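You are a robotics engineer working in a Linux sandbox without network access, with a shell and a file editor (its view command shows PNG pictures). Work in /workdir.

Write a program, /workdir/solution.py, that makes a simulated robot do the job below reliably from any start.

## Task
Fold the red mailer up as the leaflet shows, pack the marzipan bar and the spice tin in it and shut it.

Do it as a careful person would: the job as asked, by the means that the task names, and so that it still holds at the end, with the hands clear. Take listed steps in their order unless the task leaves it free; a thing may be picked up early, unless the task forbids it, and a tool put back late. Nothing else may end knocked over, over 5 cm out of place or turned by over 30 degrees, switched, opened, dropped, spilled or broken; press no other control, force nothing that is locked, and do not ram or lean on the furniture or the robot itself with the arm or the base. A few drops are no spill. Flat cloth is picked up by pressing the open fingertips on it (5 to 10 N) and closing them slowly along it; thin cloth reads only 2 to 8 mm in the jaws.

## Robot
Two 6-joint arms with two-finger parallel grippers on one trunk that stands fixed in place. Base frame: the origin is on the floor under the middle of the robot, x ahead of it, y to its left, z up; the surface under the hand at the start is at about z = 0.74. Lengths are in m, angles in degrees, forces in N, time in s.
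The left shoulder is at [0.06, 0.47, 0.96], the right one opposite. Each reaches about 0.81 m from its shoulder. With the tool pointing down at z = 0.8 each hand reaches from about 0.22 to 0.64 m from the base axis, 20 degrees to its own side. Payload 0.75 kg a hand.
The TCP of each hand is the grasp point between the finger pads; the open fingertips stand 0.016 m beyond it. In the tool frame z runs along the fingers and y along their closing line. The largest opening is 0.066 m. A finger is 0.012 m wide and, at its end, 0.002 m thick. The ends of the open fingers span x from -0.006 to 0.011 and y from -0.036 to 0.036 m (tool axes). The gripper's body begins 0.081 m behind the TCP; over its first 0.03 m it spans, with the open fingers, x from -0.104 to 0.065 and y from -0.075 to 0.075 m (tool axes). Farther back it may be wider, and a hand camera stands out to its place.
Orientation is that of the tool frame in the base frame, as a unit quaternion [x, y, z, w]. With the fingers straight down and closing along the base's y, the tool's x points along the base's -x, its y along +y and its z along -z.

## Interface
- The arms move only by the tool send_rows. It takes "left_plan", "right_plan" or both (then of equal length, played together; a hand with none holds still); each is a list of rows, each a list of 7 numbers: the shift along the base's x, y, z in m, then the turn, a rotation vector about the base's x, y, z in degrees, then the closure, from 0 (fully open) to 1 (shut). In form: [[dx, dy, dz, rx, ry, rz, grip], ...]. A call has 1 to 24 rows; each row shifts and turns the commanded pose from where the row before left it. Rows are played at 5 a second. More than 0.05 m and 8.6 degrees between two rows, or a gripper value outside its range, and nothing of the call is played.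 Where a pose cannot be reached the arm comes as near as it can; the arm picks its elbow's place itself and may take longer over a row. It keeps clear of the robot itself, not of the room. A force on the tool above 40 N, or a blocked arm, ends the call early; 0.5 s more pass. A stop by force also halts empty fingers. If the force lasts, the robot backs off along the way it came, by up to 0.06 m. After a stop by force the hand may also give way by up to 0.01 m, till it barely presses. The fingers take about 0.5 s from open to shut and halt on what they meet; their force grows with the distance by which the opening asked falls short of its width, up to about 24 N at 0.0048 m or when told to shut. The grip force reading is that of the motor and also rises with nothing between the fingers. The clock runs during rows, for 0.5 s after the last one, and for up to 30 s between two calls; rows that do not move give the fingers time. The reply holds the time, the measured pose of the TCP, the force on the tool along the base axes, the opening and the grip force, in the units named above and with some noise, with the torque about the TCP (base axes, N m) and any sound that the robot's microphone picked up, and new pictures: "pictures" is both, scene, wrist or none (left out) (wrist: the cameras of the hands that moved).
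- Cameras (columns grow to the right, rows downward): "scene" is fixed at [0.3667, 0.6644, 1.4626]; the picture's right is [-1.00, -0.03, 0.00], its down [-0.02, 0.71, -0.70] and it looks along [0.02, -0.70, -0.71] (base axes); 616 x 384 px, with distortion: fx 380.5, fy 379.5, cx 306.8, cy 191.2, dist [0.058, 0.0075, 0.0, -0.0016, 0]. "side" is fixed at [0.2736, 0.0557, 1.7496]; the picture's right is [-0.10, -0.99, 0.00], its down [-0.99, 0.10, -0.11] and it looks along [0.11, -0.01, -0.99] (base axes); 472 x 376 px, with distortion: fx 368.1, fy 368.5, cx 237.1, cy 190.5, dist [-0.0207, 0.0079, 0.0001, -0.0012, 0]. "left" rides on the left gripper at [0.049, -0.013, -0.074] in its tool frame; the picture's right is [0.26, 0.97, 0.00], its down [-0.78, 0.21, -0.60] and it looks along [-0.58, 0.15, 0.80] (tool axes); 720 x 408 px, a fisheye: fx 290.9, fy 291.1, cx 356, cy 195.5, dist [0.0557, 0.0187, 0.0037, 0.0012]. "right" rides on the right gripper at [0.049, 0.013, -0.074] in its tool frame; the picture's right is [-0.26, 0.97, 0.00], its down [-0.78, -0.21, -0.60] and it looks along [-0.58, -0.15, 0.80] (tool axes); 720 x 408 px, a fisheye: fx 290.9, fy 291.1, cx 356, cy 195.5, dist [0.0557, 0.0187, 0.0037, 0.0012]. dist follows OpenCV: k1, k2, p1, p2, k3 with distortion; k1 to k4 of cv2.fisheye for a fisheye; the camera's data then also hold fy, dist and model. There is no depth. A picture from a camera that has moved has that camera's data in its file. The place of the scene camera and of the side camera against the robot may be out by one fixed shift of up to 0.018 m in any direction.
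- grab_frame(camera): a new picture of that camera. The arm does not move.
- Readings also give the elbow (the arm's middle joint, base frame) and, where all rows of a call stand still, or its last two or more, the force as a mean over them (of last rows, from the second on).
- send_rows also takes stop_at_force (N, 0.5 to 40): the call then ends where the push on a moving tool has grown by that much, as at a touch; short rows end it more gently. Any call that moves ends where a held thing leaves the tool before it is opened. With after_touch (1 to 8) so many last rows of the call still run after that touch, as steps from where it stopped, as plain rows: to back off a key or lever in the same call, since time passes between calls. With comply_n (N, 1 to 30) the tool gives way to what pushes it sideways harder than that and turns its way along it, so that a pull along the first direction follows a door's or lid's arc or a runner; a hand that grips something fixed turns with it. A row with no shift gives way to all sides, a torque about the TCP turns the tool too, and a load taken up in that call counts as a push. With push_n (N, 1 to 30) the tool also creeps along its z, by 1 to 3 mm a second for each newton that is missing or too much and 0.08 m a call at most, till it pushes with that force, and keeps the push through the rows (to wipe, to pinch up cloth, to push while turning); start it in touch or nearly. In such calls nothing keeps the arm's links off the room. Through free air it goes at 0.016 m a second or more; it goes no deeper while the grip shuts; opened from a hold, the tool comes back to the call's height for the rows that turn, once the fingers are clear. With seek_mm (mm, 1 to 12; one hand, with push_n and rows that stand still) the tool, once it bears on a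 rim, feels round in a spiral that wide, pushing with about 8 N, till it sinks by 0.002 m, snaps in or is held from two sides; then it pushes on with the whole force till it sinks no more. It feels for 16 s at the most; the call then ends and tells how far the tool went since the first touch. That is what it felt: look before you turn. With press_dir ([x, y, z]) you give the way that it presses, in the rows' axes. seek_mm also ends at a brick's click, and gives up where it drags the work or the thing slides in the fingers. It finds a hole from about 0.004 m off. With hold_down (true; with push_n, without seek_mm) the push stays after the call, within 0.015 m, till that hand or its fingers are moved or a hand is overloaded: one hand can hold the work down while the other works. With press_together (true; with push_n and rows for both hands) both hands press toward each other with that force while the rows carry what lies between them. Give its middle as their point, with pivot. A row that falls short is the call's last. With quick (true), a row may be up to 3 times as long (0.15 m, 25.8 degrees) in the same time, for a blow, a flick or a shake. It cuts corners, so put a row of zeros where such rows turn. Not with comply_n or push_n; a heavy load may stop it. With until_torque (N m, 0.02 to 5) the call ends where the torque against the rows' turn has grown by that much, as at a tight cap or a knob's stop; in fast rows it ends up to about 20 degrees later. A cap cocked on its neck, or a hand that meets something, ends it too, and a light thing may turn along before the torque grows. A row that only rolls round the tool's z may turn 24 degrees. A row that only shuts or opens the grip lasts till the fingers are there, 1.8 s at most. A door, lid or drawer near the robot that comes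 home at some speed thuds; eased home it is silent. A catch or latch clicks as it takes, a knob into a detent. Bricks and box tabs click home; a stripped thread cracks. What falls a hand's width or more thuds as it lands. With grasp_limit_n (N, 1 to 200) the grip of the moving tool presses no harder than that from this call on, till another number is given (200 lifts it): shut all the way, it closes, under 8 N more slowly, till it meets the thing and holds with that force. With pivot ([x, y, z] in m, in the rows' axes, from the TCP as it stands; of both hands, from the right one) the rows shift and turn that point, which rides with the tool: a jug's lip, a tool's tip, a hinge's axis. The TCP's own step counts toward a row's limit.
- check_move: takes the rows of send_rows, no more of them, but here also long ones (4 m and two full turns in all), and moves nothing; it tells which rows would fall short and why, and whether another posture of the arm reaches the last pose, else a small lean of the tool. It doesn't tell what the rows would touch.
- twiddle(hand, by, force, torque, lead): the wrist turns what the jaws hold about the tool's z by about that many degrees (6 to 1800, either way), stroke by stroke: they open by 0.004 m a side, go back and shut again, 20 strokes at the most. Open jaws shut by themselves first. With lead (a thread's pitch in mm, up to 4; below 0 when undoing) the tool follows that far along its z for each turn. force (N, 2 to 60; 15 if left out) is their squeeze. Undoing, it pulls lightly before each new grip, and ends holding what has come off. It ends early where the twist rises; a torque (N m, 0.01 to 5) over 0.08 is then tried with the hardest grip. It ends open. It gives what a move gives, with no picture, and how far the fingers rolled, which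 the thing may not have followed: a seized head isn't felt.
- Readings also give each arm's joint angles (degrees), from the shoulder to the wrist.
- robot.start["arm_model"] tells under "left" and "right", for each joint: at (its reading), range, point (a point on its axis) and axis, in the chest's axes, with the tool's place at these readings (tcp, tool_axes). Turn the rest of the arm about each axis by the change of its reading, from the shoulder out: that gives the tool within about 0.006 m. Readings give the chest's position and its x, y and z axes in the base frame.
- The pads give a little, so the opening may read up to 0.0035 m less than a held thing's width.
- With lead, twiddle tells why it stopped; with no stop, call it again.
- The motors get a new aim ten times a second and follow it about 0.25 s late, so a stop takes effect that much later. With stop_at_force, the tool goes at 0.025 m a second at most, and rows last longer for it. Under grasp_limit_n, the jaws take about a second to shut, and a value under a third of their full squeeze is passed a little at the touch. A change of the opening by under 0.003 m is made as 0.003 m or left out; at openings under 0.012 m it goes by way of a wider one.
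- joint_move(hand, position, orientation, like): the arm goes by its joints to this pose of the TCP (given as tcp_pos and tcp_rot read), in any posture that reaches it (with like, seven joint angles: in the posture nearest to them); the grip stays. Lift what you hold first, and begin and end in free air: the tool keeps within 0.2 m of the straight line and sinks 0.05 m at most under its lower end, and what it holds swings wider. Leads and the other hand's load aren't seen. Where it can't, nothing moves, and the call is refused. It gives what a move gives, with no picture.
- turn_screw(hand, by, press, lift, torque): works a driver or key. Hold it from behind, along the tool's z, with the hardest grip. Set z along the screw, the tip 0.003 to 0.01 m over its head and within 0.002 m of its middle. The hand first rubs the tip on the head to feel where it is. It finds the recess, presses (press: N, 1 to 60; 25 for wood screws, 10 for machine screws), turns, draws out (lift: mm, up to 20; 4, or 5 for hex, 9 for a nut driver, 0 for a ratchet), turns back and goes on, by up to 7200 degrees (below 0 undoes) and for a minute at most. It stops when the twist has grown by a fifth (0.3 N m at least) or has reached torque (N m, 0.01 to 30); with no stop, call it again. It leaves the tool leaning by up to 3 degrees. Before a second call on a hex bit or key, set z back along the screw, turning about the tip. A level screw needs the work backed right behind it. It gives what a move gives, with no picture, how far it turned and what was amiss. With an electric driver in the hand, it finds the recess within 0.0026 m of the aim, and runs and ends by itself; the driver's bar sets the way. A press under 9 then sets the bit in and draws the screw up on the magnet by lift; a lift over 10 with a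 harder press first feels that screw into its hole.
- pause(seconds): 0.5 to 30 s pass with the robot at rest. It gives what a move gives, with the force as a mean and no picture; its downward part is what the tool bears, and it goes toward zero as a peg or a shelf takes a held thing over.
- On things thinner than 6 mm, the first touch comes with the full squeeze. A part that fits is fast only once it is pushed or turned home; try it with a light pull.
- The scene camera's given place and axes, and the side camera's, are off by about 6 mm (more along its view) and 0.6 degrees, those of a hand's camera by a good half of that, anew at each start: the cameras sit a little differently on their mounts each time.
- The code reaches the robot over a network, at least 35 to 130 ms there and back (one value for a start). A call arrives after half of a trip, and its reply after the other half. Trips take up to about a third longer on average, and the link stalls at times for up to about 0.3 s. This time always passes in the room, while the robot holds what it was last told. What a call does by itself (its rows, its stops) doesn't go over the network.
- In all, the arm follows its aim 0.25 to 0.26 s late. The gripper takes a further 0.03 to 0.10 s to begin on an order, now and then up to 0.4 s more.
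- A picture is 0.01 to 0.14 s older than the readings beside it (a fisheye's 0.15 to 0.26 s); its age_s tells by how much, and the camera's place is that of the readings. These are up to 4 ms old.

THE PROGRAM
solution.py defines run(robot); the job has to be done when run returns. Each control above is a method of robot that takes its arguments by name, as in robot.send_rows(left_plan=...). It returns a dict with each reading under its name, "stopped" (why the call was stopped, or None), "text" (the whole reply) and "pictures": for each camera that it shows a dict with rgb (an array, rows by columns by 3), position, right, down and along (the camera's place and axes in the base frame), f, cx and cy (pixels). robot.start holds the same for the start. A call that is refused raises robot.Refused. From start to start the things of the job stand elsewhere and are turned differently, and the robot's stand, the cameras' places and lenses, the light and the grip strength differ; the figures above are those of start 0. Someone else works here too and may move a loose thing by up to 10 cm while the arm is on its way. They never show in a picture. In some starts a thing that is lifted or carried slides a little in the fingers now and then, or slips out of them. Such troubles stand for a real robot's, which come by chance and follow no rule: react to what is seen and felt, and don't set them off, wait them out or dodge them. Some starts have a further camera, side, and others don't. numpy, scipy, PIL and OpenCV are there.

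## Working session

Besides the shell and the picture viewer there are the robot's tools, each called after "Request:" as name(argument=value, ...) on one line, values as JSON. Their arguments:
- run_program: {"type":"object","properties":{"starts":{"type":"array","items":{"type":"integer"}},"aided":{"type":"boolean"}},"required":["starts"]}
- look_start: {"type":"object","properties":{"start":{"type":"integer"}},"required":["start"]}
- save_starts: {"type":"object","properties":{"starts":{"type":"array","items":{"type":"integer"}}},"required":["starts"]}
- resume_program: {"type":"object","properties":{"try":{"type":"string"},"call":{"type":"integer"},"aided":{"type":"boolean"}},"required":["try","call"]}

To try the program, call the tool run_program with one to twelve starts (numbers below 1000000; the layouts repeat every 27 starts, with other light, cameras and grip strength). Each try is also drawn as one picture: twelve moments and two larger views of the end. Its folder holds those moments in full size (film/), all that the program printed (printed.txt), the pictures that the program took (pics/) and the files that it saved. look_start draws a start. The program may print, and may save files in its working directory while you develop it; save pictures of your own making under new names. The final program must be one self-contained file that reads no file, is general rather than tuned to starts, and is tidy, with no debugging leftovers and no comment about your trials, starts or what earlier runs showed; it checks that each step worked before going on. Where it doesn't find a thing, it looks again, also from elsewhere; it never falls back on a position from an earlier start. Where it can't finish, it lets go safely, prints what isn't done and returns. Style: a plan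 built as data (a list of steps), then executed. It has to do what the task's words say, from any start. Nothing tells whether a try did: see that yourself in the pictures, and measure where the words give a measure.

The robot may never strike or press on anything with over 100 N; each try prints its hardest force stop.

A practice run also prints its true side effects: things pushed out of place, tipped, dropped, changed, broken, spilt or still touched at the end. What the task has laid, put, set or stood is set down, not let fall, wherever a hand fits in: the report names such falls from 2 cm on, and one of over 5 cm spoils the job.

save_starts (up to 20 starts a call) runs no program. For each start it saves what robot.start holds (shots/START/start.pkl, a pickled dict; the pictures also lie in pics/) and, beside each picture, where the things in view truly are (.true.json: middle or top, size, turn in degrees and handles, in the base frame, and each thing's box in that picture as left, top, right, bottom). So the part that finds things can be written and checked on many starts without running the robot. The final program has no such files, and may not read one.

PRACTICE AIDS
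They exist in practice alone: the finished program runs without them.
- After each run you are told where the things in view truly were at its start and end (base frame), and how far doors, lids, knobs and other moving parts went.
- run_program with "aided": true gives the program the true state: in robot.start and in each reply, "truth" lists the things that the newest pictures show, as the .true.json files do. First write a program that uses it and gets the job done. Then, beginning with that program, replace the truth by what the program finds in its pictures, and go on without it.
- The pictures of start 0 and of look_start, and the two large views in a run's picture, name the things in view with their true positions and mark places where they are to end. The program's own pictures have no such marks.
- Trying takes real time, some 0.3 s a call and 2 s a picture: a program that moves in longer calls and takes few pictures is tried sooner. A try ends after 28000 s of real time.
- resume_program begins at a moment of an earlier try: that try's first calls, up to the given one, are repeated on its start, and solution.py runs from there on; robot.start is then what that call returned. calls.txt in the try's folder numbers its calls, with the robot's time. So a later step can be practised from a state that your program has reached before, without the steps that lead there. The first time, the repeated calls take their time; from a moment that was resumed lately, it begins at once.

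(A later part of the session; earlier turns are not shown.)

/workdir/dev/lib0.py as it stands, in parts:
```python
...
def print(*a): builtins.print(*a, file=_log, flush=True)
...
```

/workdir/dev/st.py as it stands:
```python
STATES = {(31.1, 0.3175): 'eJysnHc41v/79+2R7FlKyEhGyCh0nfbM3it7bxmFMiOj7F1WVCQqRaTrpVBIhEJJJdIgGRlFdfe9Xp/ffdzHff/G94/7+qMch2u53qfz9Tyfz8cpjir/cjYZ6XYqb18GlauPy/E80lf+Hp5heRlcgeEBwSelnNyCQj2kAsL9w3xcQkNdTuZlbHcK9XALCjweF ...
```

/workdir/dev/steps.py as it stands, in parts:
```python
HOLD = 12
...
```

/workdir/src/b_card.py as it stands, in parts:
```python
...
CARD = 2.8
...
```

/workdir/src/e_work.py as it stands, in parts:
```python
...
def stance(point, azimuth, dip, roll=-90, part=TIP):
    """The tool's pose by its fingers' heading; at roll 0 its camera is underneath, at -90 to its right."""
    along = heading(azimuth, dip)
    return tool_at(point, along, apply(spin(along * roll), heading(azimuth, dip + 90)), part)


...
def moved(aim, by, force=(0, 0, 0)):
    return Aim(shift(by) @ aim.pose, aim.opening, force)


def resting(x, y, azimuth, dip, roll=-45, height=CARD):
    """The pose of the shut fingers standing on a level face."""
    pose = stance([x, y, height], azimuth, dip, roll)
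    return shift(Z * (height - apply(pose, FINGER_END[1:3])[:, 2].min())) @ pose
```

```bash
cd /workdir; cat dev/dbg.py dev/steps.py; cat tools/mk.sh tools/dry.py /tmp/s.py
```

```text
# ======================= development only
import pickle, builtins, base64, zlib, time
np.set_printoptions(precision=1, suppress=True, linewidth=200, formatter={'float': lambda v: '%.1f' % v, 'int': str})
_log = open('log.txt','w')
def log(*a): builtins.print(*a, file=_log, flush=True)
SHORT = {'front wall':'F','back wall':'B','lid':'lid','tuck flap':'tuck'}
for _a in ('left','right'):
    for _b,_c in (('front ear','fe'),('back ear','be'),('outer wall','o'),('wall top','t'),('inner wall','i'),('lid wing','w')): SHORT[_a+' '+_b]=_a[0].upper()+_c
LONG = {v: k.replace('front wall','front').replace('back wall','back').replace(' flap','').replace('outer wall','outer').replace('inner wall','inner').replace('wall top','top').replace('lid wing','wing') for k, v in SHORT.items()}
def things(r):
    T = r.get('truth') or []
    return T['things'] if isinstance(T, dict) else T
def ang(r): return {SHORT[t['name'][11:]]:t['now'] for t in things(r) if 'now' in t}
def tr(r, keys=None):
    m = [t for t in things(r) if t['name']=='red mailer']; a = ang(r)
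    m = '(%.0f,%.0f,%.0f y%.0f t%s)' % (*np.array(m[0]['centre'])*1000, m[0]['yaw']+90, m[0]['tilt']) if m else ''
    return m+' '+' '.join('%s=%.1f' % (k, a[k]) for k in (keys or sorted(a)) if k in a and (keys or abs(a[k])>0.5))
class Spy:
    def __init__(s, robot): s.r = robot; s.start = robot.start; s.Refused = robot.Refused; s.n = 0; s.rig = None; s.hist = []
    def __getattr__(s, k):
        def f(**a):
            s.n += 1; r = getattr(s.r, k)(**a)
            for l in r.get('text','').split('\n'):
                if not l.startswith(('left_','right_','time_s','chest','left joints','right joints')) and k != 'grab_frame' and l: log('   TEXT', l[:200])
            if s.rig and 'left_tcp_pos' in r:
                s.hist.append((s.n, {h: (s.rig.sent[h], s.rig.goal[h], s.rig.force[h], s.rig.trend[h].copy(), s.rig.bias[h]) for h in HANDS}, {k: v for k, v in r.items() if k not in ('pictures','text')})); pickle.dump(s.hist, open('hist.pkl','wb'))
            return r
        return f
def keep(rig, name):
    d = {k: v for k, v in vars(rig).items() if k not in ('robot','reply','estimate')}
    pickle.dump((d, vars(rig.estimate), rig.robot.n), open('state_%s.pkl' % name,'wb')); log('KEPT', name, 'call', rig.robot.n, 't', rig.reply['time_s'])
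def restore(rig, blob):
    d, e, n = pickle.loads(zlib.decompress(base64.b64decode(blob)))
    vars(rig).update(d); rig.take(rig.robot.start); rig.estimate = Estimate(e['mounts']); vars(rig.estimate).update(e); rig.robot.n = n; rig.robot.rig = rig
def save_view(rig, v, tag):
    pickle.dump((v.hand, v.picture, v.q, v.opening, vars(rig.estimate), rig.reply.get('truth'), dict(rig.q), dict(rig.width)), open('view_%03d_%s.pkl' % (rig.robot.n, tag),'wb'))
def rep(rig, h, tag='', keys=None, part=TIP):
    B = inverse(rig.estimate.box)
    log(tag, h[0], 'tip', apply(B@rig.tool(h), part), 'miss', B[:3,:3]@rig.miss(h), 'F', np.round(rig.reply[h+'_ft_force']).astype(int), 'L', np.round(B[:3,:3]@rig.load[h]).astype(int), tr(rig.reply, keys))
def sided(h, pose): return pose if h == 'left' else MIRROR@pose@MIRROR
def calibrate(rig):
    rig.robot.rig = rig
    s = rig.robot.start
    mounts = {h: inverse(read_pose(s,h))@camera_pose(s['pictures'][h]) for h in HANDS}
    E = rig.estimate = Estimate(mounts); V = []
    m = [t for t in things(s) if t['name']=='red mailer'][0]
    E.mean[E.BOX:E.BOX+2] = np.array(m['centre'][:2])*1000; E.mean[E.BOX+5] = m['yaw']+90
    for p, d, c in (((270,130,900),(-60,80),(-1,0,0)), ((300,170,830),(-90,35),(-1,0,0)), ((350,150,830),(-150,70),(-0.3,1,0)), ((350,130,830),(-10,70),(-1,-0.5,0))):
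        rig.swing({h: Aim(sided(h, tool_at(p, heading(*d), c)), 66) for h in HANDS})
        log('miss', *[rig.miss(h) for h in HANDS])
        V += [rig.look(h) for h in HANDS]
    for h in HANDS:
        f = [find_mount(v, mounts[h]) for v in V if v.hand == h]; mounts[h] = shift(np.median([x[0] for x in f], 0))@mounts[h]
    res = E.update(V, reaches=(40,30,20,12,8,5,4,3,3))
    log([len(r[2]) for r in res], [round(float(np.median(abs(r[2]))),2) for r in res], E.mean[E.BOX:E.FOLD], tr(s))
    for v in V: save_view(rig, v, 'cal%d' % V.index(v))
    keep(rig, 'cal')
def folded(aim, **folds): aim.folds = {k.replace('_',' '): v for k, v in folds.items()}; return aim
def watch(rig, tag, hands=HANDS):
    E = rig.estimate; V = [rig.look(h) for h in hands]
    for v in V: save_view(rig, v, tag+v.hand[0])
    for k, v in ang(rig.reply).items(): E.expect(LONG[k], v, 1.5)
    res = E.update(V); log('WATCH', tag, [len(r[2]) for r in res], E.mean[E.BOX:E.FOLD], {k: round(float(v)) for k, v in E.angles.items() if abs(v) > 2}, tr(rig.reply))
def shot(rig, *cams):
    for c in cams or ('scene',): rig.robot.grab_frame(camera=c)
def resumed(robot):
    rig = Rig(Spy(robot)); t = robot.start['time_s']; p = robot.start['left_tcp_pos']
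    restore(rig, STATES[min(STATES, key=lambda k: abs(k[0]-t)+abs(k[1]-p[0])*100)]); return rig
HOLD = 12
KEYS = ['B','lid','Lw','Lbe','F']
def press_down(rig, holds, force):
    rig.follow({h: [moved(a, 5*Z), a, moved(a, 0*Z, -force*Z)] for h, a in holds.items()}, pace=8)
def let_go(rig, hands, rise=40):
    rig.follow({h: [moved(rig.aimed(h), 0*Z), moved(rig.aimed(h), rise*Z)] for h in hands}, pace=10)
def watch_pose(rig):
    rig.swing({h: aim_in(rig.estimate.box, h, stance([-20,170,110], -90, 70, 180), 66) for h in HANDS})
def drag(rig, goal, frame, spot):
    E = rig.estimate; B = E.box
    down = {h: aim_in(frame, h, spot) for h in HANDS}
    rig.swing({h: moved(a, 40*Z) for h, a in down.items()})
    press_down(rig, down, 5)
    tips = {h: apply(inverse(B)@down[h].pose, TIP) for h in HANDS}
    rig.drive({h: [moved(down[h], apply(blend(B, goal, s), tips[h])-apply(B, tips[h]), -5*Z) for s in (0.25,0.5,0.75,1,1,1,1)] for h in HANDS}, 5, pace=7, rows=4)
    for h in HANDS: rep(rig, h, 'drag', ['B'])
    E.mean[E.BOX:E.BOX+2] = goal[:2,3]; E.mean[E.BOX+5] = rotation_vector(goal)[2]; E.loosen(5, 2)
    let_go(rig, HANDS)
def lift_edge(rig, hand, hinge, width, hold, key, dip=76, push=6.5, under=35, most=48):
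    """hinge: frame whose y points from the crease to the edge"""
    B = rig.estimate.box
    at = lambda y, z, f=(0,0,0), d=dip: aim_in(B, hand, hinge@stance([0,y,z], -90, d, part=LOWER), 66, hinge[:3,:3]@f)
    def tip():
        pose = inverse(B)@rig.tool(hand)
        return apply(inverse(hinge)@(pose if hand == 'left' else MIRROR@pose@MIRROR), LOWER)
    rig.swing({other(hand): moved(hold, 45*Z), hand: at(width+8, 50)})
    rig.follow({other(hand): [moved(hold, 5*Z)], hand: [at(width+3.5, 6)]}, pace=10); rig.settle([hand])
    rig.follow({other(hand): [hold, moved(hold, 0*Z, -HOLD*Z)], hand: [at(width+3, 0.5), at(width+3, 0.5, (0,0,-3))]}, pace=3)
    z0 = tip()[2]; log('down', tip())
    rig.follow({hand: [at(width, z0, (0,-push,-1.5))]*2}, pace=1)
    r = tip()[1]; log('push', tip(), tr(rig.reply, [key]))
    arc = lambda a, r, f, d=dip: at(r*cos(a), z0+r*sin(a), (0,-f*cos(a),-f*sin(a)), d)
    rig.follow({hand: [arc(a, r, push) for a in np.linspace(0,most,8)]}, pace=6)
    t = tip()-z0*Z; a = np.arctan2(t[2],t[1])/RAD; log('arc', tip(), 'r %.1f a %.1f' % (np.hypot(t[1],t[2])-r, a), tr(rig.reply, [key]))
    rig.follow({hand: [arc(a*.7,r,3), arc(a*.6,r+10,0), at(width+10, z0+12, d=under), at(width+4, z0+4, d=under)]}, pace=6); rig.settle([hand])
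    log('off', tip(), tr(rig.reply, [key]))
    return z0+1
def behind(b, r, y, phi, gam):
    u=np.array([cos(b),0,sin(b)]); n=np.array([sin(b),0,-cos(b)]); s=cos(gam)*(cos(phi)*Y+sin(phi)*n)+sin(gam)*u
    return tool_at(np.array([56.5,y,1.4])+r*u+1.4*n,-s,-u,LOWER)
def back1(rig):
    E = rig.estimate; B = E.box; L = lambda *a: aim_in(B, 'left', *a); R = lambda *a: aim_in(B, 'right', *a)
    hold = R(stance([175,45,CARD], -60, 55))
    z0 = lift_edge(rig, 'left', shift([186,87,0]), 52.2, hold, 'Lw')
    hold2 = R(stance([-15,45,CARD], -74, 44))
    rig.follow({'right': [moved(hold, 0*Z), moved(hold, 25*Z), moved(hold2, 25*Z)]}, pace=15); press_down(rig, {'right': hold2}, HOLD)
    K = [(3,125,112,-35,0),(8,110,84,-32,0),(20,88,80,-25,5),(45,80,80,-10,12),(70,78,80,3,18),(90,76,80,12,20)]
    P = [folded(L(behind(*k), 66), back=k[0], left_wing=max(12,-k[3])) for k in K]
    rig.drive({'left': [folded(L(stance([186,128,z0+2.5], -90, 35, part=LOWER), 66), left_wing=15)]}, 4, pace=3); rep(rig,'left','under',KEYS,LOWER)
    for k, a in zip(K, P):
        rig.drive({'left': [a]}, 10, holder='right'); rep(rig,'left',str(k[0]),KEYS,LOWER)
    rep(rig,'right','hold',KEYS); shot(rig)
    rig.drive({'left': [P[-2], P[-3]]}, 10, pace=8, holder='right')
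    rig.follow({'left': [folded(L(behind(36,80,80,-10,12), 66), back=45), L(behind(36,80,160,-10,12), 66), L(behind(60,120,200,-10,30), 66)]}, pace=10); rep(rig,'left','rest',KEYS,LOWER)
    let_go(rig, ['right'])
    E.expect('back', 43, 6); E.expect('lid', 1, 3); E.expect('left wing', 12, 5); E.expect('left back ear', 0, 3); E.loosen(2,1)
def back2(rig, top=146):
    E = rig.estimate; B = E.box; L = lambda *a: aim_in(B, 'left', *a); R = lambda *a: aim_in(B, 'right', *a)
    hold = R(stance([-30,10,CARD], -5, 43, 90)); away = R(stance([-75,130,15], -15, 45, 90))
    rig.swing({'right': moved(hold, 40*Z), 'left': L(behind(50,100,200,-5,20), 66)})
    press_down(rig, {'right': hold}, HOLD)
    rig.follow({'left': [L(behind(36,75,160,-8,14), 66), L(behind(36,72,80,-8,14), 66)]}, pace=10)
    K = [(50,72,80,-6,14),(70,70,80,3,18),(90,70,80,18,22),(105,70,80,32,22),(122,70,80,46,22),(134,70,80,56,20),(top,70,80,65,15)]
    P = [folded(L(behind(*k), 66), back=k[0]) for k in K]
    for k, a in zip(K[:5], P):
        rig.drive({'left': [a]}, 16, holder='right'); rep(rig,'left',str(k[0]),KEYS,LOWER)
    keep(rig, 'b122'); shot(rig)
    rig.follow({'right': [moved(hold, 0*Z), moved(hold, 8*Z)]}, pace=3); rep(rig,'left','free',KEYS,LOWER)
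    rig.follow({'right': [away]}, pace=15)
    for k, a in zip(K[5:], P[5:]):
        rig.drive({'left': [a]}, 20); rep(rig,'left',str(k[0]),KEYS,LOWER)
    shot(rig)
    rig.drive({'left': P[5:3:-1]}, 20); rep(rig,'left','122',KEYS,LOWER)
    rig.follow({'right': [moved(hold, 8*Z)]}, pace=15); press_down(rig, {'right': hold}, HOLD)
    rig.drive({'left': P[3:0:-1]}, 16, pace=8, holder='right')
    rig.follow({'left': [folded(L(behind(68,70,80,3,18), 66), back=82), L(behind(68,90,170,3,18), 66)]}, pace=10); rep(rig,'left','rest',KEYS,LOWER)
    let_go(rig, ['right']); E.expect('back', 82, 6); E.loosen(3,2)
def square(rig):
    E = rig.estimate
    drag(rig, shift([335,0,TABLE]), shift(E.box[:3,3]), stance([40,85,CARD], -70, 55)); watch_pose(rig); watch(rig, 'A'); keep(rig, 'A')
def first(rig):
    E = rig.estimate
    back1(rig); watch_pose(rig); watch(rig, 'half'); keep(rig, 'half')
    drag(rig, shift([460,0,TABLE]), E.box, stance([-15,130,CARD], -90, 55)); watch_pose(rig); watch(rig, 'B'); keep(rig, 'B')
    back2(rig); watch_pose(rig); watch(rig, 'back'); keep(rig, 'back')
cd /workdir; cat src/[a-y]_*.py dev/dbg.py "$@" > solution.py; python3 -m py_compile solution.py
# dry run: dry(func, box, angles, start aims) checks every aim that func(rig) passes through
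exec(open('/workdir/tools/check.py').read())
def log(*a): pass
rep=shot=keep=watch=lambda *a,**k: None
def folded(aim, **folds): aim.folds = {k.replace('_',' '): v for k, v in folds.items()}; return aim
class Dry(Rig):
    def __init__(s, box, angles, quiet):
        s.estimate=E=Estimate({}); E.mean[E.BOX:E.BOX+2]=box[:2]; E.mean[E.BOX+5]=box[2]; s.ang=dict(angles); s.at={}; s.ims=[]; s.n=0; s.quiet=quiet; s.load={h:np.zeros(3) for h in HANDS}; s.force=dict(s.load)
        for k,v in angles.items(): E.expect(k,v,1)
        s.width={h:0 for h in HANDS}; s.moments=[]
    def aimed(s,h): return s.at[h]
    def tool(s,h): return s.at[h].pose
    def miss(s,h): return np.zeros(3)
    def settle(s,*a,**k): pass
    def learn(s,*a,**k): pass
    def swing(s,aims): s.follow({h:[a] for h,a in aims.items()})
    def drive(s,paths,*a,**k): s.follow(paths)
    def follow(s,paths,*a,**k):
        for i in range(max(map(len,paths.values()))):
            for h,p in paths.items(): s.at[h]=p[min(i,len(p)-1)]; s.ang.update(getattr(s.at[h],'folds',{})); s.width[h]=s.at[h].opening
            s.n+=1; s.moments.append((s.estimate.box,dict(s.ang),dict(s.at)))
            f={short(k):round(v) for h in paths for k,v in getattr(s.at[h],'folds',{}).items()}
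            report('%d %s'%(s.n,' '.join('%s%d'%kv for kv in f.items())),*s.moments[-1],quiet=s.quiet)
def dry(func,box=(335,0,0),angles={},quiet=True,show=(),az=150,el=30,cols=4,**kw):
    r=Dry(box,angles,quiet); func(r,**kw)
    if show: sheet([render(*r.moments[i-1],az=az,el=el,tag=str(i)) for i in show],cols)
    return r
exec(open('/workdir/tools/dry.py').read()); exec(open('/workdir/dev/steps.py').read()); tr=lambda *a:''; Dry.reply=None
dry(first,(335,0,0))
```

```bash
cd /workdir; cat tools/check.py tools/env.py tools/st.py tools/lg.sh tools/v.sh; ls runs; ls start0/pics; cat shots/5/pics/*scene.true.json | head -c 3500
```

```text
exec(open('/workdir/tools/env.py').read())
from scipy.spatial import cKDTree
def hull(lo, hi, step):
    """lo/hi: (z, x0, x1, y0, y1) -> surface points, faces"""
    P=[]; n=max(2,int(abs(hi[0]-lo[0])/step)+1)
    for i,t in enumerate(np.linspace(0,1,n)):
        z,x0,x1,y0,y1=np.array(lo)*(1-t)+np.array(hi)*t
        xs=np.linspace(x0,x1,max(2,int(abs(x1-x0)/step)+1)); ys=np.linspace(y0,y1,max(2,int(abs(y1-y0)/step)+1))
        P+=[(x,y,z) for a,x in enumerate(xs) for b,y in enumerate(ys) if i in (0,n-1) or a in (0,len(xs)-1) or b in (0,len(ys)-1)]
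    c=lambda s:[(s[1],s[3],s[0]),(s[2],s[3],s[0]),(s[2],s[4],s[0]),(s[1],s[4],s[0])]
    A,B=c(lo),c(hi)
    return np.array(P), np.array([A,B]+[[A[i],A[(i+1)%4],B[(i+1)%4],B[i]] for i in range(4)],float)
_H={}
def hand_parts(hand,w):
    key=(hand,round(w))
    if key not in _H:
        cy=-13 if hand=='left' else 13; w=w/2; D={}
        for s,n in ((1,'+'),(-1,'-')):
            D['tip'+n]=hull((16,-1,9.3,s*w,s*(w+1.5)),(6,-5,11,s*(w+.5),s*(w+5.5)),2)
            D['fing'+n]=hull((6,-5,11,s*(w+.5),s*(w+5.5)),(-55,-30,25,s*(w+4),s*(w+27)),3)
            D['base'+n]=hull((-55,-30,25,s*(w+4),s*(w+27)),(-81,-25,25,s*(w+4),s*(w+30)),4)
        D['rail']=hull((-81,-30,30,-75,75),(-120,-30,30,-75,75),4); D['eye']=hull((-70,30,65,cy-16,cy+16),(-105,30,65,cy-16,cy+16),4)
        D['d405']=hull((-85,-104,-55,-21,21),(-140,-104,-30,-21,21),4); D['wrist']=hull((-120,-35,35,-35,35),(-225,-35,35,-35,35),6)
        _H[key]=D
    return _H[key]
def gaps(box,angles,aims,extra={}):
    poses={n:inverse(box@p) for n,p in fold_up(angles).items()}; out={}; W={}
    for h,a in aims.items():
        W[h]={k:apply(a.pose,v[0]) for k,v in hand_parts(h,a.opening).items()}
        q=backward(h,a.pose); pts=forward(h,q)[2]; d=unit(pts[3]-pts[2]); e1=unit(np.cross(d,Z)); e2=np.cross(d,e1)
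        W[h]['arm']=np.array([pts[3]-d*t+28*(e1*cos(b)+e2*sin(b)) for t in range(0,300,15) for b in range(0,360,45)])
        for k,P in W[h].items():
            out[h[0],k,'table']=P[:,2].min()-TABLE; out[h[0],k,'platform']=np.maximum(P[:,0]-203,P[:,2]-832).min()
            L=apply(inverse(extra.get('leaflet',shift([645,0,740]))),P); out[h[0],k,'leaflet']=np.max([-(L[:,0]*cos(20)-L[:,2]*sin(20)),abs(L[:,1])-170,L[:,2]-240],0).min()
            for n,p in PANELS.items(): out[h[0],k,n]=(apply(poses[n],P)@p.normals.T-p.limits).max(1).min()
    if len(W)==2: out['hands','','']=cKDTree(np.vstack(list(W['left'].values()))).query(np.vstack(list(W['right'].values()))[::3])[0].min()-15
    return out
def short(n): return ''.join(w[0].upper() if w in HANDS else w[:2] for w in n.split()) if ' ' in n else n
def report(tag,box,angles,aims,limit=5,extra={},quiet=False):
    g=gaps(box,angles,aims,extra); s=tag
    for h,a in aims.items():
        d=np.linalg.norm(a.pose[:3,3]-WRIST*a.pose[:3,2]-SHOULDER[h]); q=backward(h,a.pose)
        s+=' | %s %d%s %s'%(h[0],d,'!!' if d>590 or q[4]<12 or q[4]>120 or abs(q[5])>168 or abs(q[3])>168 or q[1]>79 else '',' '.join('%d'%x for x in q[[1,3,4,5]]))
    t=' '.join('%s:%s/%s=%d'%(k[0],k[1],short(k[2]),round(v+15*(k[0]=='hands'))) for k,v in g.items() if v<(limit if not k[1].startswith('fing') else 0.5) and (not k[1].startswith('tip') or v<-1 and k[2]!='table' and 0))
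    if t or '!!' in s or not quiet: print(s,'|',t)
def render(box,angles,aims,az=-140,el=30,scale=1.15,size=(400,330),tag=''):
    F=[]
    for n,p in fold_up(angles).items(): F.append((apply(box@p,np.c_[PANELS[n].corners,np.full(len(PANELS[n].corners),1.4)]),(70,70,220)))
    for h,a in aims.items():
        for k,v in hand_parts(h,a.opening).items(): F+=[(apply(a.pose,f),(90,200,90) if k=='eye' else (200,160,100) if h=='left' else (150,150,150)) for f in v[1]]
    look=-heading(az,-el); r=unit(np.cross(look,Z)); d=np.cross(look,r); c=apply(box,[0,0,70]); im=np.full((size[1],size[0],3),255,np.uint8); zb=np.full(im.shape[:2],1e9)
    yy,xx=np.mgrid[:size[1],:size[0]]; scale*=0.7
    for P,col in F:
        U=np.c_[(P-c)@r*scale+size[0]/2,(P-c)@d*scale+size[1]/2]; m=np.zeros(zb.shape,np.uint8); I=np.round(U).astype(np.int32); cv2.fillPoly(m,[I],1); cv2.polylines(m,[I],True,2)
        k=np.linalg.lstsq(np.c_[U,np.ones(len(U))],(P-c)@look,rcond=None)[0]; z=np.clip(k[0]*xx+k[1]*yy+k[2],((P-c)@look).min(),((P-c)@look).max()); v=(m>0)&(z<zb+0.3)
        n=unit(np.cross(P[1]-P[0],P[2]-P[1])); im[v]=np.array(col)*(0.6+0.4*abs(n@unit([.3,.5,.8]))); im[v&(m==2)]=0; zb[v]=z[v]
    cv2.putText(im,tag,(4,16),0,0.5,(0,0,0),1); return im
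def sided(h,pose): return pose if h=='left' else MIRROR@pose@MIRROR
def posed(point,az,dip,roll,part=TIP): return tool_at(point,heading(az,dip),spin(heading(az,dip)*roll)[:3,:3]@heading(az,dip+90),part)
import sys, glob, pickle, time, json
sys.path.insert(0,'/workdir/tools')
for _f in sorted(glob.glob('/workdir/src/[a-y]_*.py')): exec(compile(open(_f).read(),_f,'exec'))
from load import load
np.set_printoptions(precision=2, suppress=True, linewidth=200)
def draw(E, view, eye=None, res=None, all_edges=False):
    im=view.picture['rgb'][...,::-1].copy(); eye=E.camera(view) if eye is None else eye
    if all_edges:
        for n,p in fold_up(E.angles).items():
            for u in E.pixels(view,eye,apply(E.box@p,PANELS[n].rim+Z*1.4)): cv2.circle(im,(int(round(u[0])),int(round(u[1]))),0,(255,255,255),-1)
    for u in E.outline(view,eye)[1]: cv2.circle(im,(int(round(u[0])),int(round(u[1]))),1,(0,255,255),-1)
    if res:
        for u,n,g in zip(*res[:3]): cv2.line(im,tuple(np.round(u).astype(int).tolist()),tuple(np.round(u+n*g*10).astype(int).tolist()),(0,255,0),1)
    return im[::-1,::-1].copy()
def sheet(ims,cols=2,name='out/a.png',width=1600):
    ims=list(ims)
    while len(ims)%cols: ims.append(np.zeros_like(ims[0]))
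    g=np.vstack([np.hstack(ims[i:i+cols]) for i in range(0,len(ims),cols)])
    if g.shape[1]>width: g=cv2.resize(g,None,fx=width/g.shape[1],fy=width/g.shape[1],interpolation=cv2.INTER_AREA)
    cv2.imwrite('/workdir/'+name,g)
# usage: st.py RUN:name ... -> dev/st.py with STATES
import sys,pickle,zlib,base64,glob
out={}
for a in sys.argv[1:]:
    r,n=a.split(':')
    for d in glob.glob('/workdir/runs/'+r+'*'):
        try: raw=open(f'{d}/state_{n}.pkl','rb').read()
        except OSError: continue
        c=pickle.loads(raw)[2]; H=[h for h in pickle.load(open(d+'/hist.pkl','rb')) if h[0]<=c][-1][2]
        out[(H['time_s'],H['left_tcp_pos'][0])]=base64.b64encode(zlib.compress(raw)).decode(); print(d.split('/')[-1],'call',c,'t',H['time_s'])
open('/workdir/dev/st.py','w').write('STATES = %r\n'%out)
cd /workdir; date; n=$(ls runs | tail -1 | cut -c1-3); for d in runs/${n}_*; do echo == $d; grep -v '^miss' $d/log.txt | tail -${1:-200} | cut -c1-200; tail -5 $d/printed.txt | cut -c1-200; done
# usage: v.sh cam skip cols  -> out/a.png of last run
cd /workdir; d=$(ls -d runs/* | tail -1)
python3 - "$d" "$@" <<'P'
import cv2,numpy as np,glob,sys
d,cam,skip,cols=sys.argv[1],sys.argv[2],int(sys.argv[3]),int(sys.argv[4])
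f=sorted(x for x in glob.glob(d+'/pics/*.png') if any(x.endswith(c+'.png') for c in cam.split(',')))[skip:]
ims=[]
for x in f:
    im=cv2.imread(x)
    if im.shape[1]==720: im=im[::-1,::-1]
    o=np.zeros((408,720,3),np.uint8); o[:im.shape[0],:im.shape[1]]=im[:408,:720]
    cv2.putText(o,x.split('/')[-1][:-4],(5,20),0,0.6,(0,255,255),2); ims.append(o)
while len(ims)%cols: ims.append(np.zeros_like(ims[0]))
g=np.vstack([np.hstack(ims[i:i+cols]) for i in range(0,len(ims),cols)])
if g.shape[1]>1600: g=cv2.resize(g,None,fx=1600/g.shape[1],fy=1600/g.shape[1],interpolation=cv2.INTER_AREA)
cv2.imwrite('out/a.png',g)
P
003_start0
004_start2
005_start2
006_start5
007_start5
008_start20
008_start5
008_start6
009_start20
009_start5
010_start5
011_start20
011_start5
011_start6
012_start20
012_start5
012_start6
013_start20
013_start5
013_start6
014_start20
014_start24
014_start5
015_start24
015_start5
016_start20
016_start24
017_start5
018_start5
000_left.json
000_left.png
000_right.json
000_right.png
000_scene.json
000_scene.png
000_side.json
000_side.png
{"time_s": 0.0, "things": [{"name": "red mailer", "centre": [0.318, -0.026, 0.741], "size": [0.196, 0.113, 0.003], "yaw": -97.0, "tilt": 0, "foot_top_z": [0.74, 0.743], "box": [273, 218, 334, 271]}, {"name": "marzipan bar", "centre": [0.429, 0.366, 0.749], "size": [0.11, 0.045, 0.018], "yaw": -18.0, "tilt": 0, "foot_top_z": [0.74, 0.758], "box": [240, 161, 271, 178]}, {"name": "red mailer inside", "top": [0.322, -0.026, 0.743], "size": [0.152, 0.086], "yaw": -97.0}, {"name": "spice tin", "centre": [0.493, -0.297, 0.749], "size": [0.086, 0.053, 0.018], "yaw": 163.0, "tilt": 0, "foot_top_z": [0.74, 0.758], "box": [389, 251, 420, 273]}, {"name": "red mailer left wall top", "centre": [0.337, 0.138, 0.741], "moves": "turns", "axis": [0.99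, -0.12, 0.0], "pivot": [0.337, 0.134, 0.741], "now": 0.0, "shut_open": [90.0, 0.0], "box": [263, 207, 290, 222]}, {"name": "red mailer left outer wall", "centre": [0.333, 0.103, 0.741], "moves": "turns", "axis": [0.99, -0.12, 0.0], "pivot": [0.329, 0.072, 0.741], "now": -0.0, "shut_open": [90.0, 0.0], "box": [263, 208, 300, 234]}, {"name": "red mailer left inner wall", "centre": [0.341, 0.172, 0.741], "handles": [[0.344, 0.195, 0.741]], "moves": "turns", "axis": [0.99, -0.12, 0.0], "pivot": [0.338, 0.141, 0.741], "now": 0.0, "shut_open": [90.0, 0.0], "box": [254, 198, 288, 221]}, {"name": "red mailer left front ear", "centre": [0.246, 0.104, 0.741], "handles": [[0.252, 0.123, 0.741]], "moves": "turns", "axis": [0.99, -0.12, 0.0], "pivot": [0.241, 0.079, 0.741], "now": -0.0, "shut_open": [90.0, 0.0], "box": [254, 226, 272, 241]}, {"name": "red mailer left back ear", "centre": [0.418, 0.083, 0.741], "handles": [[0.416, 0.103, 0.741]], "moves": "turns", "axis": [0.99, -0.12, 0.0], "pivot": [0.417, 0.058, 0.741], "now": 0.0, "shut_open": [90.0, 0.0], "box": [294, 205, 316, 219]}, {"name": "red mailer front wall", "centre": [0.231, -0.015, 0.741], "moves": "turns", "axis": [0.12, 0.99, 0.0], "pivot": [0.262, -0.019, 0.741], "now": 0.0, "shut_open": [90.0, 0.0], "box": [262, 234, 308, 276]}, {"name": "red mailer back wall", "centre": [0.405, -0.036, 0.741], "moves": "turns", "axis": [-0.12, -0.99, 0.0], "pivot": [0.374, -0.032, 0.741], "now": -0.0, "shut_open": [90.0, 0.0], "box": [302, 211, 333, 251]}, {"name": "red mailer left lid wing", "centre": [0.504, 0.063, 0.741], "handles": [[0.518, 0.084, 0.741]], "moves": "turns", "axis": [0.99, -0.12, 0.0], "pivot": [0.5, 0.04, 0.741], "now": 0.0, "shut_open": [90.0, 0.0], "box": [316, 194, 340, 212]}, {"name": "red mailer right outer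 wall", "centre": [0.302, -0.155, 0.741], "moves": "turns", "axis": [-0.99, 0.12, 0.0], "pivot": [0.306, -0.123, 0.741], "now": -0.0, "shut_open": [90.0, 0.0], "box": [308, 257, 347, 286]}, {"name": "red mailer right wall top", "centre": [0.298, -0.189, 0.741], "moves": "turns", "axis": [-0.99, 0.12, 0.0], "pivot": [0.298, -0.186, 0.741], "now": 0.0, "shut_open": [90.0, 0.0], "box": [321, 269, 347, 286]}, {"name": "red mailer right inner wall", "centre": [0.294, -0.223, 0.741], "handles": [[0.291, -0.247, 0.741]], "moves": "turns", "axis": [-0.99, 0.12, 0.0], "pivot": [0.298, -0.193, 0.741], "now": 0.0, "shut_open": [90.0, 0.0], "box": [322, 272, 346, 300]}, {"name": "red mailer right back ear", "centre": [0.389, -0.155, 0.741], "handles": [[0.383, -0.174, 0.741]], "moves": "turns", "axis": [-0.99, 0.12, 0.0], "pivot": [0.394, -0.131, 0.741], "now": 0.0, "shut_open": [90.0, 0.0]}]}
```

View /workdir/start0/pics/000_scene.png

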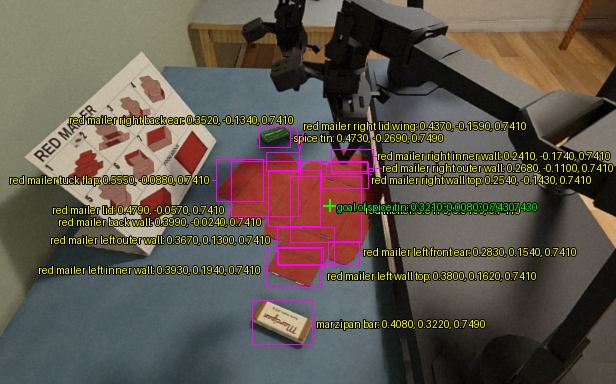

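```bash
cd /workdir; python3 - <<'E'
s=open('dev/steps.py').read()
s=s.replace("HOLD = 12","HOLD = 17")
s=s.replace("[moved(a, 5*Z), a, moved(a, 0*Z, -force*Z)] for h","[moved(a, 5*Z), a]+[moved(a, 0*Z, -force*s*Z) for s in (0.3,0.55,0.8,1)] for h")
s=s.replace("hold = R(stance([175,45,CARD], -60, 55))","hold = R(resting(175,45, -60, 55, -65))")
s=s.replace("hold2 = R(stance([-15,45,CARD], -74, 44))","hold2 = R(resting(-15,45, -74, 44, -70))")
s=s.replace("hold = R(stance([-30,10,CARD], -5, 43, 90)); away = R(stance([-75,130,15], -15, 45, 90))","hold = R(resting(-30,10, -5, 43, 70)); away = R(stance([-75,130,15], -15, 45, 70))")
s=s.replace("[hold, moved(hold, 0*Z, -HOLD*Z)]","[hold, moved(hold, 0*Z, -12*Z)]")
open('dev/steps.py','w').write(s)
E
python3 /tmp/s.py; cat dev/x4.py; bash tools/mk.sh dev/st.py dev/steps.py dev/x4.py; python3 -c "
exec(open('/workdir/dev/st.py').read()); print(list(STATES))"
```

```text
30 back8 Lwi32 | r 359 47 137 24 -86 | l 482 60 -86 46 43 | l:fing+/Lwi=-1
31 back20 Lwi25 | r 359 47 137 24 -86 | l 452 57 -97 50 66 | l:fing+/Lwi=-1
32 back45 Lwi12 | r 359 47 137 24 -86 | l 427 56 -102 63 99 | l:fing+/lid=0 l:fing+/Lwi=-1 l:base+/Lwi=5
34 back90 Lwi12 | r 359 47 137 24 -86 | l 395 50 -93 64 147 | r:d405/Rwi=-1
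36 back45 Lwi12 | r 359 47 137 24 -86 | l 427 56 -102 63 99 | l:fing+/lid=0 l:fing+/Lwi=-1 l:base+/Lwi=5
52  | r 420 49 61 33 -20 | l 420 49 -61 33 20 | r:fing+/Rbaea=-1 r:fing-/Rbaea=-1 l:fing+/Lbaea=-1 l:fing-/Lbaea=-1
53  | r 446 53 55 37 -15 | l 446 53 -55 37 15 | l:rail/Lwi=5
54  | r 446 53 55 37 -15 | l 446 53 -55 37 15 | l:rail/Lwi=5
55  | r 446 53 55 37 -15 | l 446 53 -55 37 15 | l:rail/Lwi=5
56  | r 446 53 55 37 -15 | l 446 53 -55 37 15 | l:rail/Lwi=5
69 back50 | r 502 64 -67 42 40 | l 538 72 -87 68 82 | l:fing+/lid=0 l:fing+/Lwi=0
78 back146 | r 356 45 -104 30 71 | l 523 60 -32 64 153 | r:d405/tuck=-1
def run(robot):
    rig = resumed(robot); first(rig)
[(31.1, 0.3175)]
```

```bash
cd /workdir; sed -i 's/resting(-15,45, -74, 44, -70)/resting(-20,45, -76, 44, -110)/; s/stance(\[-15,130,CARD\], -90, 55)/resting(-28,130, -90, 55, -110)/; s/stance(\[40,85,CARD\], -70, 55)/resting(40,85, -70, 55, -65)/' dev/steps.py; python3 /tmp/s.py;  bash tools/mk.sh dev/st.py dev/steps.py dev/x4.py
```

```text
30 back8 Lwi32 | r 357 47 135 25 -45 | l 482 60 -86 46 43 | l:fing+/Lwi=-1
31 back20 Lwi25 | r 357 47 135 25 -45 | l 452 57 -97 50 66 | l:fing+/Lwi=-1
32 back45 Lwi12 | r 357 47 135 25 -45 | l 427 56 -102 63 99 | l:fing+/lid=0 l:fing+/Lwi=-1 l:base+/Lwi=5
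36 back45 Lwi12 | r 357 47 135 25 -45 | l 427 56 -102 63 99 | l:fing+/lid=0 l:fing+/Lwi=-1 l:base+/Lwi=5
52  | r 408 48 64 32 -2 | l 408 48 -64 32 2 | r:fing+/Rbaea=-1 r:fing-/Rbaea=-1 l:fing+/Lbaea=-1 l:fing-/Lbaea=-1
53  | r 434 51 58 35 2 | l 434 51 -58 35 -2 | r:fing+/Rbaea=-1 r:fing-/Rbaea=0 l:fing+/Lbaea=0 l:fing-/Lbaea=-1 l:rail/Lwi=2
54  | r 434 51 58 35 2 | l 434 51 -58 35 -2 | r:fing+/Rbaea=-1 r:fing-/Rbaea=0 l:fing+/Lbaea=0 l:fing-/Lbaea=-1 l:rail/Lwi=2
55  | r 434 51 58 35 2 | l 434 51 -58 35 -2 | r:fing+/Rbaea=-1 r:fing-/Rbaea=0 l:fing+/Lbaea=0 l:fing-/Lbaea=-1 l:rail/Lwi=2
56  | r 434 51 58 35 2 | l 434 51 -58 35 -2 | r:fing+/Rbaea=-1 r:fing-/Rbaea=0 l:fing+/Lbaea=0 l:fing-/Lbaea=-1 l:rail/Lwi=2
69 back50 | r 502 64 -67 42 40 | l 538 72 -87 68 82 | l:fing+/lid=0 l:fing+/Lwi=0
78 back146 | r 356 45 -104 30 71 | l 523 60 -32 64 153 | r:d405/tuck=-1
```

Request:
resume_program(try="015_start5", call=21, aided=true)

```text
start 5: the program ran to its end; ended at 173 s after 87 calls; force stops 0; side effects: none; picture: runs/019_start5/film.png
truly, at the start (base frame, m): red mailer middle [0.318, -0.026, 0.741], turned -97.0 degrees; marzipan bar middle [0.429, 0.366, 0.749], turned -18.0 degrees; red mailer inside top [0.322, -0.026, 0.743], turned -97.0 degrees; spice tin middle [0.493, -0.297, 0.749], turned 163.0 degrees; red mailer left wall top middle [0.337, 0.138, 0.741], turned to 0.0 degrees (shut 90.0, open 0.0); red mailer left outer wall middle [0.333, 0.103, 0.741], turned to -0.0 degrees (shut 90.0, open 0.0); red mailer left inner wall middle [0.341, 0.172, 0.741], turned to 0.0 degrees (shut 90.0, open 0.0); red mailer left front ear middle [0.246, 0.104, 0.741], turned to -0.0 degrees (shut 90.0, open 0.0); red mailer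 left back ear middle [0.418, 0.083, 0.741], turned to 0.0 degrees (shut 90.0, open 0.0); red mailer front wall middle [0.231, -0.015, 0.741], turned to 0.0 degrees (shut 90.0, open 0.0); red mailer back wall middle [0.405, -0.036, 0.741], turned to -0.0 degrees (shut 90.0, open 0.0); red mailer left lid wing middle [0.504, 0.063, 0.741], turned to 0.0 degrees (shut 90.0, open 0.0); red mailer right outer wall middle [0.302, -0.155, 0.741], turned to -0.0 degrees (shut 90.0, open 0.0); red mailer right wall top middle [0.298, -0.189, 0.741], turned to 0.0 degrees (shut 90.0, open 0.0); red mailer right inner wall middle [0.294, -0.223, 0.741], turned to 0.0 degrees (shut 90.0, open 0.0); red mailer right back ear middle [0.389, -0.155, 0.741], turned to 0.0 degrees (shut 90.0, open 0.0)
truly, at the end (base frame, m): red mailer middle [0.368, -0.019, 0.741], turned -80.0 degrees; marzipan bar middle [0.429, 0.366, 0.749], turned -18.0 degrees; red mailer inside top [0.372, -0.018, 0.743], turned -80.0 degrees; spice tin middle [0.493, -0.297, 0.749], turned 163.0 degrees; red mailer left lid wing middle [0.458, 0.109, 0.847], turned to 12.4 degrees (shut 90.0, open 0.0); red mailer right lid wing middle [0.501, -0.107, 0.844], turned to 0.2 degrees (shut 90.0, open 0.0); red mailer right back ear middle [0.46, -0.124, 0.768], turned to 0.1 degrees (shut 90.0, open 0.0); red mailer left back ear middle [0.418, 0.112, 0.767], turned to -0.5 degrees (shut 90.0, open 0.0); red mailer right wall top middle [0.397, -0.181, 0.742], turned to 0.7 degrees (shut 90.0, open 0.0); red mailer right inner wall middle [0.403, -0.215, 0.742], turned to -0.0 degrees (shut 90.0, open 0.0); red mailer right outer wall middle [0.391, -0.147, 0.742], turned to 0.0 degrees (shut 90.0, open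 0.0); red mailer left inner wall middle [0.333, 0.177, 0.742], turned to -0.0 degrees (shut 90.0, open 0.0); red mailer left wall top middle [0.339, 0.144, 0.742], turned to 0.4 degrees (shut 90.0, open 0.0); red mailer left outer wall middle [0.345, 0.109, 0.742], turned to 0.0 degrees (shut 90.0, open 0.0); red mailer right front ear middle [0.304, -0.152, 0.742], turned to 0.1 degrees (shut 90.0, open 0.0); red mailer lid middle [0.481, 0.002, 0.844], turned to 0.9 degrees (shut 90.0, open 0.0)
truly, parts that move: red mailer left wall top turns from 90 (shut) to 0 (open) degrees: 0 at the start, 0 to 0.6 on the way, 0.4 at the end; red mailer left outer wall turns from 90 (shut) to 0 (open) degrees: -0 at the start, -0 to -0 on the way, 0 at the end; red mailer left inner wall turns from 90 (shut) to 0 (open) degrees: 0 at the start, 0 to 0 on the way, -0 at the end; red mailer left front ear turns from 90 (shut) to 0 (open) degrees: -0 at the start, -0 to 0.1 on the way, 0.1 at the end; red mailer left back ear turns from 90 (shut) to 0 (open) degrees: 0 at the start, -7.5 to 0 on the way, -0.5 at the end; red mailer front wall turns from 90 (shut) to 0 (open) degrees: 0 at the start, 0 to 0.2 on the way, 0.2 at the end; red mailer back wall turns from 90 (shut) to 0 (open) degrees: -0 at the start, -0 to 123.7 on the way, 59.8 at the end; red mailer left lid wing turns from 90 (shut) to 0 (open) degrees: 0 at the start, 0 to 31.4 on the way, 12.4 at the end
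```

```bash
cd /workdir; bash tools/lg.sh
```

```text
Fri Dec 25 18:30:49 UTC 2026
== runs/019_start5
down [0.3 56.5 -0.3]
push [-0.3 50.4 -0.3] (336,0,742 y-2 t0) Lw=0.2
arc [0.7 42.4 27.8] r 0.5 a 33.6 (337,1,742 y-3 t0) Lw=31.4
off [0.3 56.6 3.5] (337,1,742 y-3 t0) Lw=11.4
under l tip [186.1 127.8 3.1] miss [0.3 -0.1 0.0] F [-10 5 6] L [0 0 0] (337,1,741 y-3 t0) B=0.0 lid=0.0 Lw=11.4 Lbe=0.0 F=0.1
3 l tip [181.8 113.6 5.8] miss [1.0 1.7 -0.7] F [13 -4 -8] L [0 -1 0] (337,1,741 y-3 t0) B=1.1 lid=0.2 Lw=17.7 Lbe=0.0 F=0.1
8 l tip [167.1 86.4 14.5] miss [1.6 2.5 -0.7] F [15 -4 -11] L [-1 -2 1] (337,1,741 y-3 t0) B=7.4 lid=2.3 Lw=24.6 Lbe=0.0 F=0.1
20 l tip [142.4 81.8 30.5] miss [2.8 2.0 0.5] F [15 -3 -11] L [-4 -1 3] (337,1,741 y-3 t0) B=20.6 lid=4.4 Lw=18.7 Lbe=0.0 F=0.1
45 l tip [113.3 78.7 57.9] miss [-0.6 -0.8 1.2] F [13 -3 -10] L [-4 -1 1] (337,1,741 y-3 t0) B=46.8 lid=3.7 Lw=12.7 Lbe=0.0 F=0.1
70 l tip [83.5 78.4 75.1] miss [-0.8 -1.1 1.3] F [12 -5 -8] L [-4 0 -1] (337,1,741 y-3 t0) B=71.1 lid=3.3 Lw=12.4 Lbe=0.0 F=0.1
90 l tip [56.5 79.0 77.6] miss [-1.3 -0.5 0.9] F [10 -3 -6] L [-2 -1 -4] (337,1,741 y-3 t0) B=91.0 lid=3.0 Lw=12.4 Lbe=0.0 F=0.1
hold r tip [-18.8 -45.4 3.3] miss [1.2 -0.4 -0.8] F [-5 -2 23] L [3 0 0] (337,1,741 y-3 t0) B=91.0 lid=3.0 Lw=12.4 Lbe=0.0 F=0.1
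rest l tip [119.6 198.1 107.8] miss [2.1 -1.6 3.7] F [12 -2 -5] L [0 0 0] (337,1,741 y-3 t0) B=38.5 Lw=12.3 Lbe=0.0 F=0.1
WATCH half [105, 76] [336.9 0.9 740.0 -0.0 -0.0 -2.9] {'back': 40, 'left wing': 12} (337,1,741 y-3 t0) Lw=12.3
KEPT half call 61 t 95.3
drag l tip [89.7 134.1 3.7] miss [1.2 0.4 -0.1] F [-9 4 14] L [0 3 0] (452,3,741 y-1 t0) B=33.4
drag r tip [100.0 -123.8 4.3] miss [-1.6 2.3 0.5] F [-10 -2 17] L [1 -5 0] (452,3,741 y-1 t0) B=33.4
WATCH B [95, 110] [451.0 0.4 740.0 -0.0 0.0 -1.1] {'back': 39, 'left wing': 12} (452,3,742 y-1 t0) Lw=12.1 Rt=0.8
KEPT B call 73 t 115.0
50 l tip [103.8 81.4 52.9] miss [0.4 1.5 -2.1] F [17 -4 -11] L [1 -2 3] (452,3,741 y-1 t0) B=50.2 lid=-0.5 Lw=12.1 Lbe=0.0 F=0.2
70 l tip [84.1 80.5 68.0] miss [2.6 0.6 2.0] F [15 -5 -9] L [-2 0 2] (452,3,741 y-1 t0) B=69.8 lid=-0.3 Lw=12.1 Lbe=0.0 F=0.2
90 l tip [58.6 80.9 71.5] miss [0.7 1.0 0.8] F [14 -5 -7] L [-3 0 1] (452,3,741 y-1 t0) B=90.4 lid=0.7 Lw=12.1 Lbe=0.0 F=0.2
105 l tip [40.4 80.8 69.0] miss [0.5 0.9 0.5] F [5 0 -7] L [-3 0 1] (452,3,741 y-1 t0) B=105.7 lid=0.8 Lw=12.1 Lbe=0.0 F=0.2
122 l tip [19.9 77.9 61.9] miss [-0.8 -1.8 1.1] F [17 -6 -6] L [-1 -2 -1] (452,3,741 y-1 t0) B=123.6 lid=1.1 Lw=12.1 Lbe=0.0 F=0.2
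KEPT b122 call 87 t 140.4
free l tip [15.8 75.2 61.8] miss [-4.6 -4.3 0.9] F [15 -6 -5] L [-1 -2 -1] (433,1,742 y4 t0) B=108.1 lid=0.9 Lw=12.1 Lbe=0.0 F=0.2
134 l tip [2.0 74.4 50.2] miss [-6.9 -5.2 -1.7] F [14 -8 -6] L [0 -1 0] (386,-10,742 y7 t0) B=75.7 Lw=12.1 Lbe=-7.5 F=0.2
146 l tip [-1.5 79.9 39.6] miss [-1.0 0.1 -1.4] F [15 -8 -6] L [0 0 1] (372,-16,741 y9 t0) B=72.6 Lw=12.1 Lbe=-0.5 F=0.2
122 l tip [19.2 79.4 60.0] miss [-1.1 -0.2 -0.9] F [-11 6 4] L [-1 0 2] (368,-19,741 y10 t0) B=59.8 lid=1.1 Lw=12.1 Lbe=-0.5 F=0.2
rest l tip [92.4 170.5 80.9] miss [1.2 0.6 -2.8] F [14 -3 -10] L [0 0 0] (368,-19,742 y10 t0) B=59.8 lid=0.9 Lw=12.4 Lbe=-0.5 F=0.2
WATCH back [0, 0] [451.0 0.4 740.0 -0.0 0.0 -1.1] {'back': 82, 'left wing': 12} (368,-19,741 y10 t0) Lw=12.4 Rt=0.7 lid=0.9
KEPT back call 108 t 172.4
```

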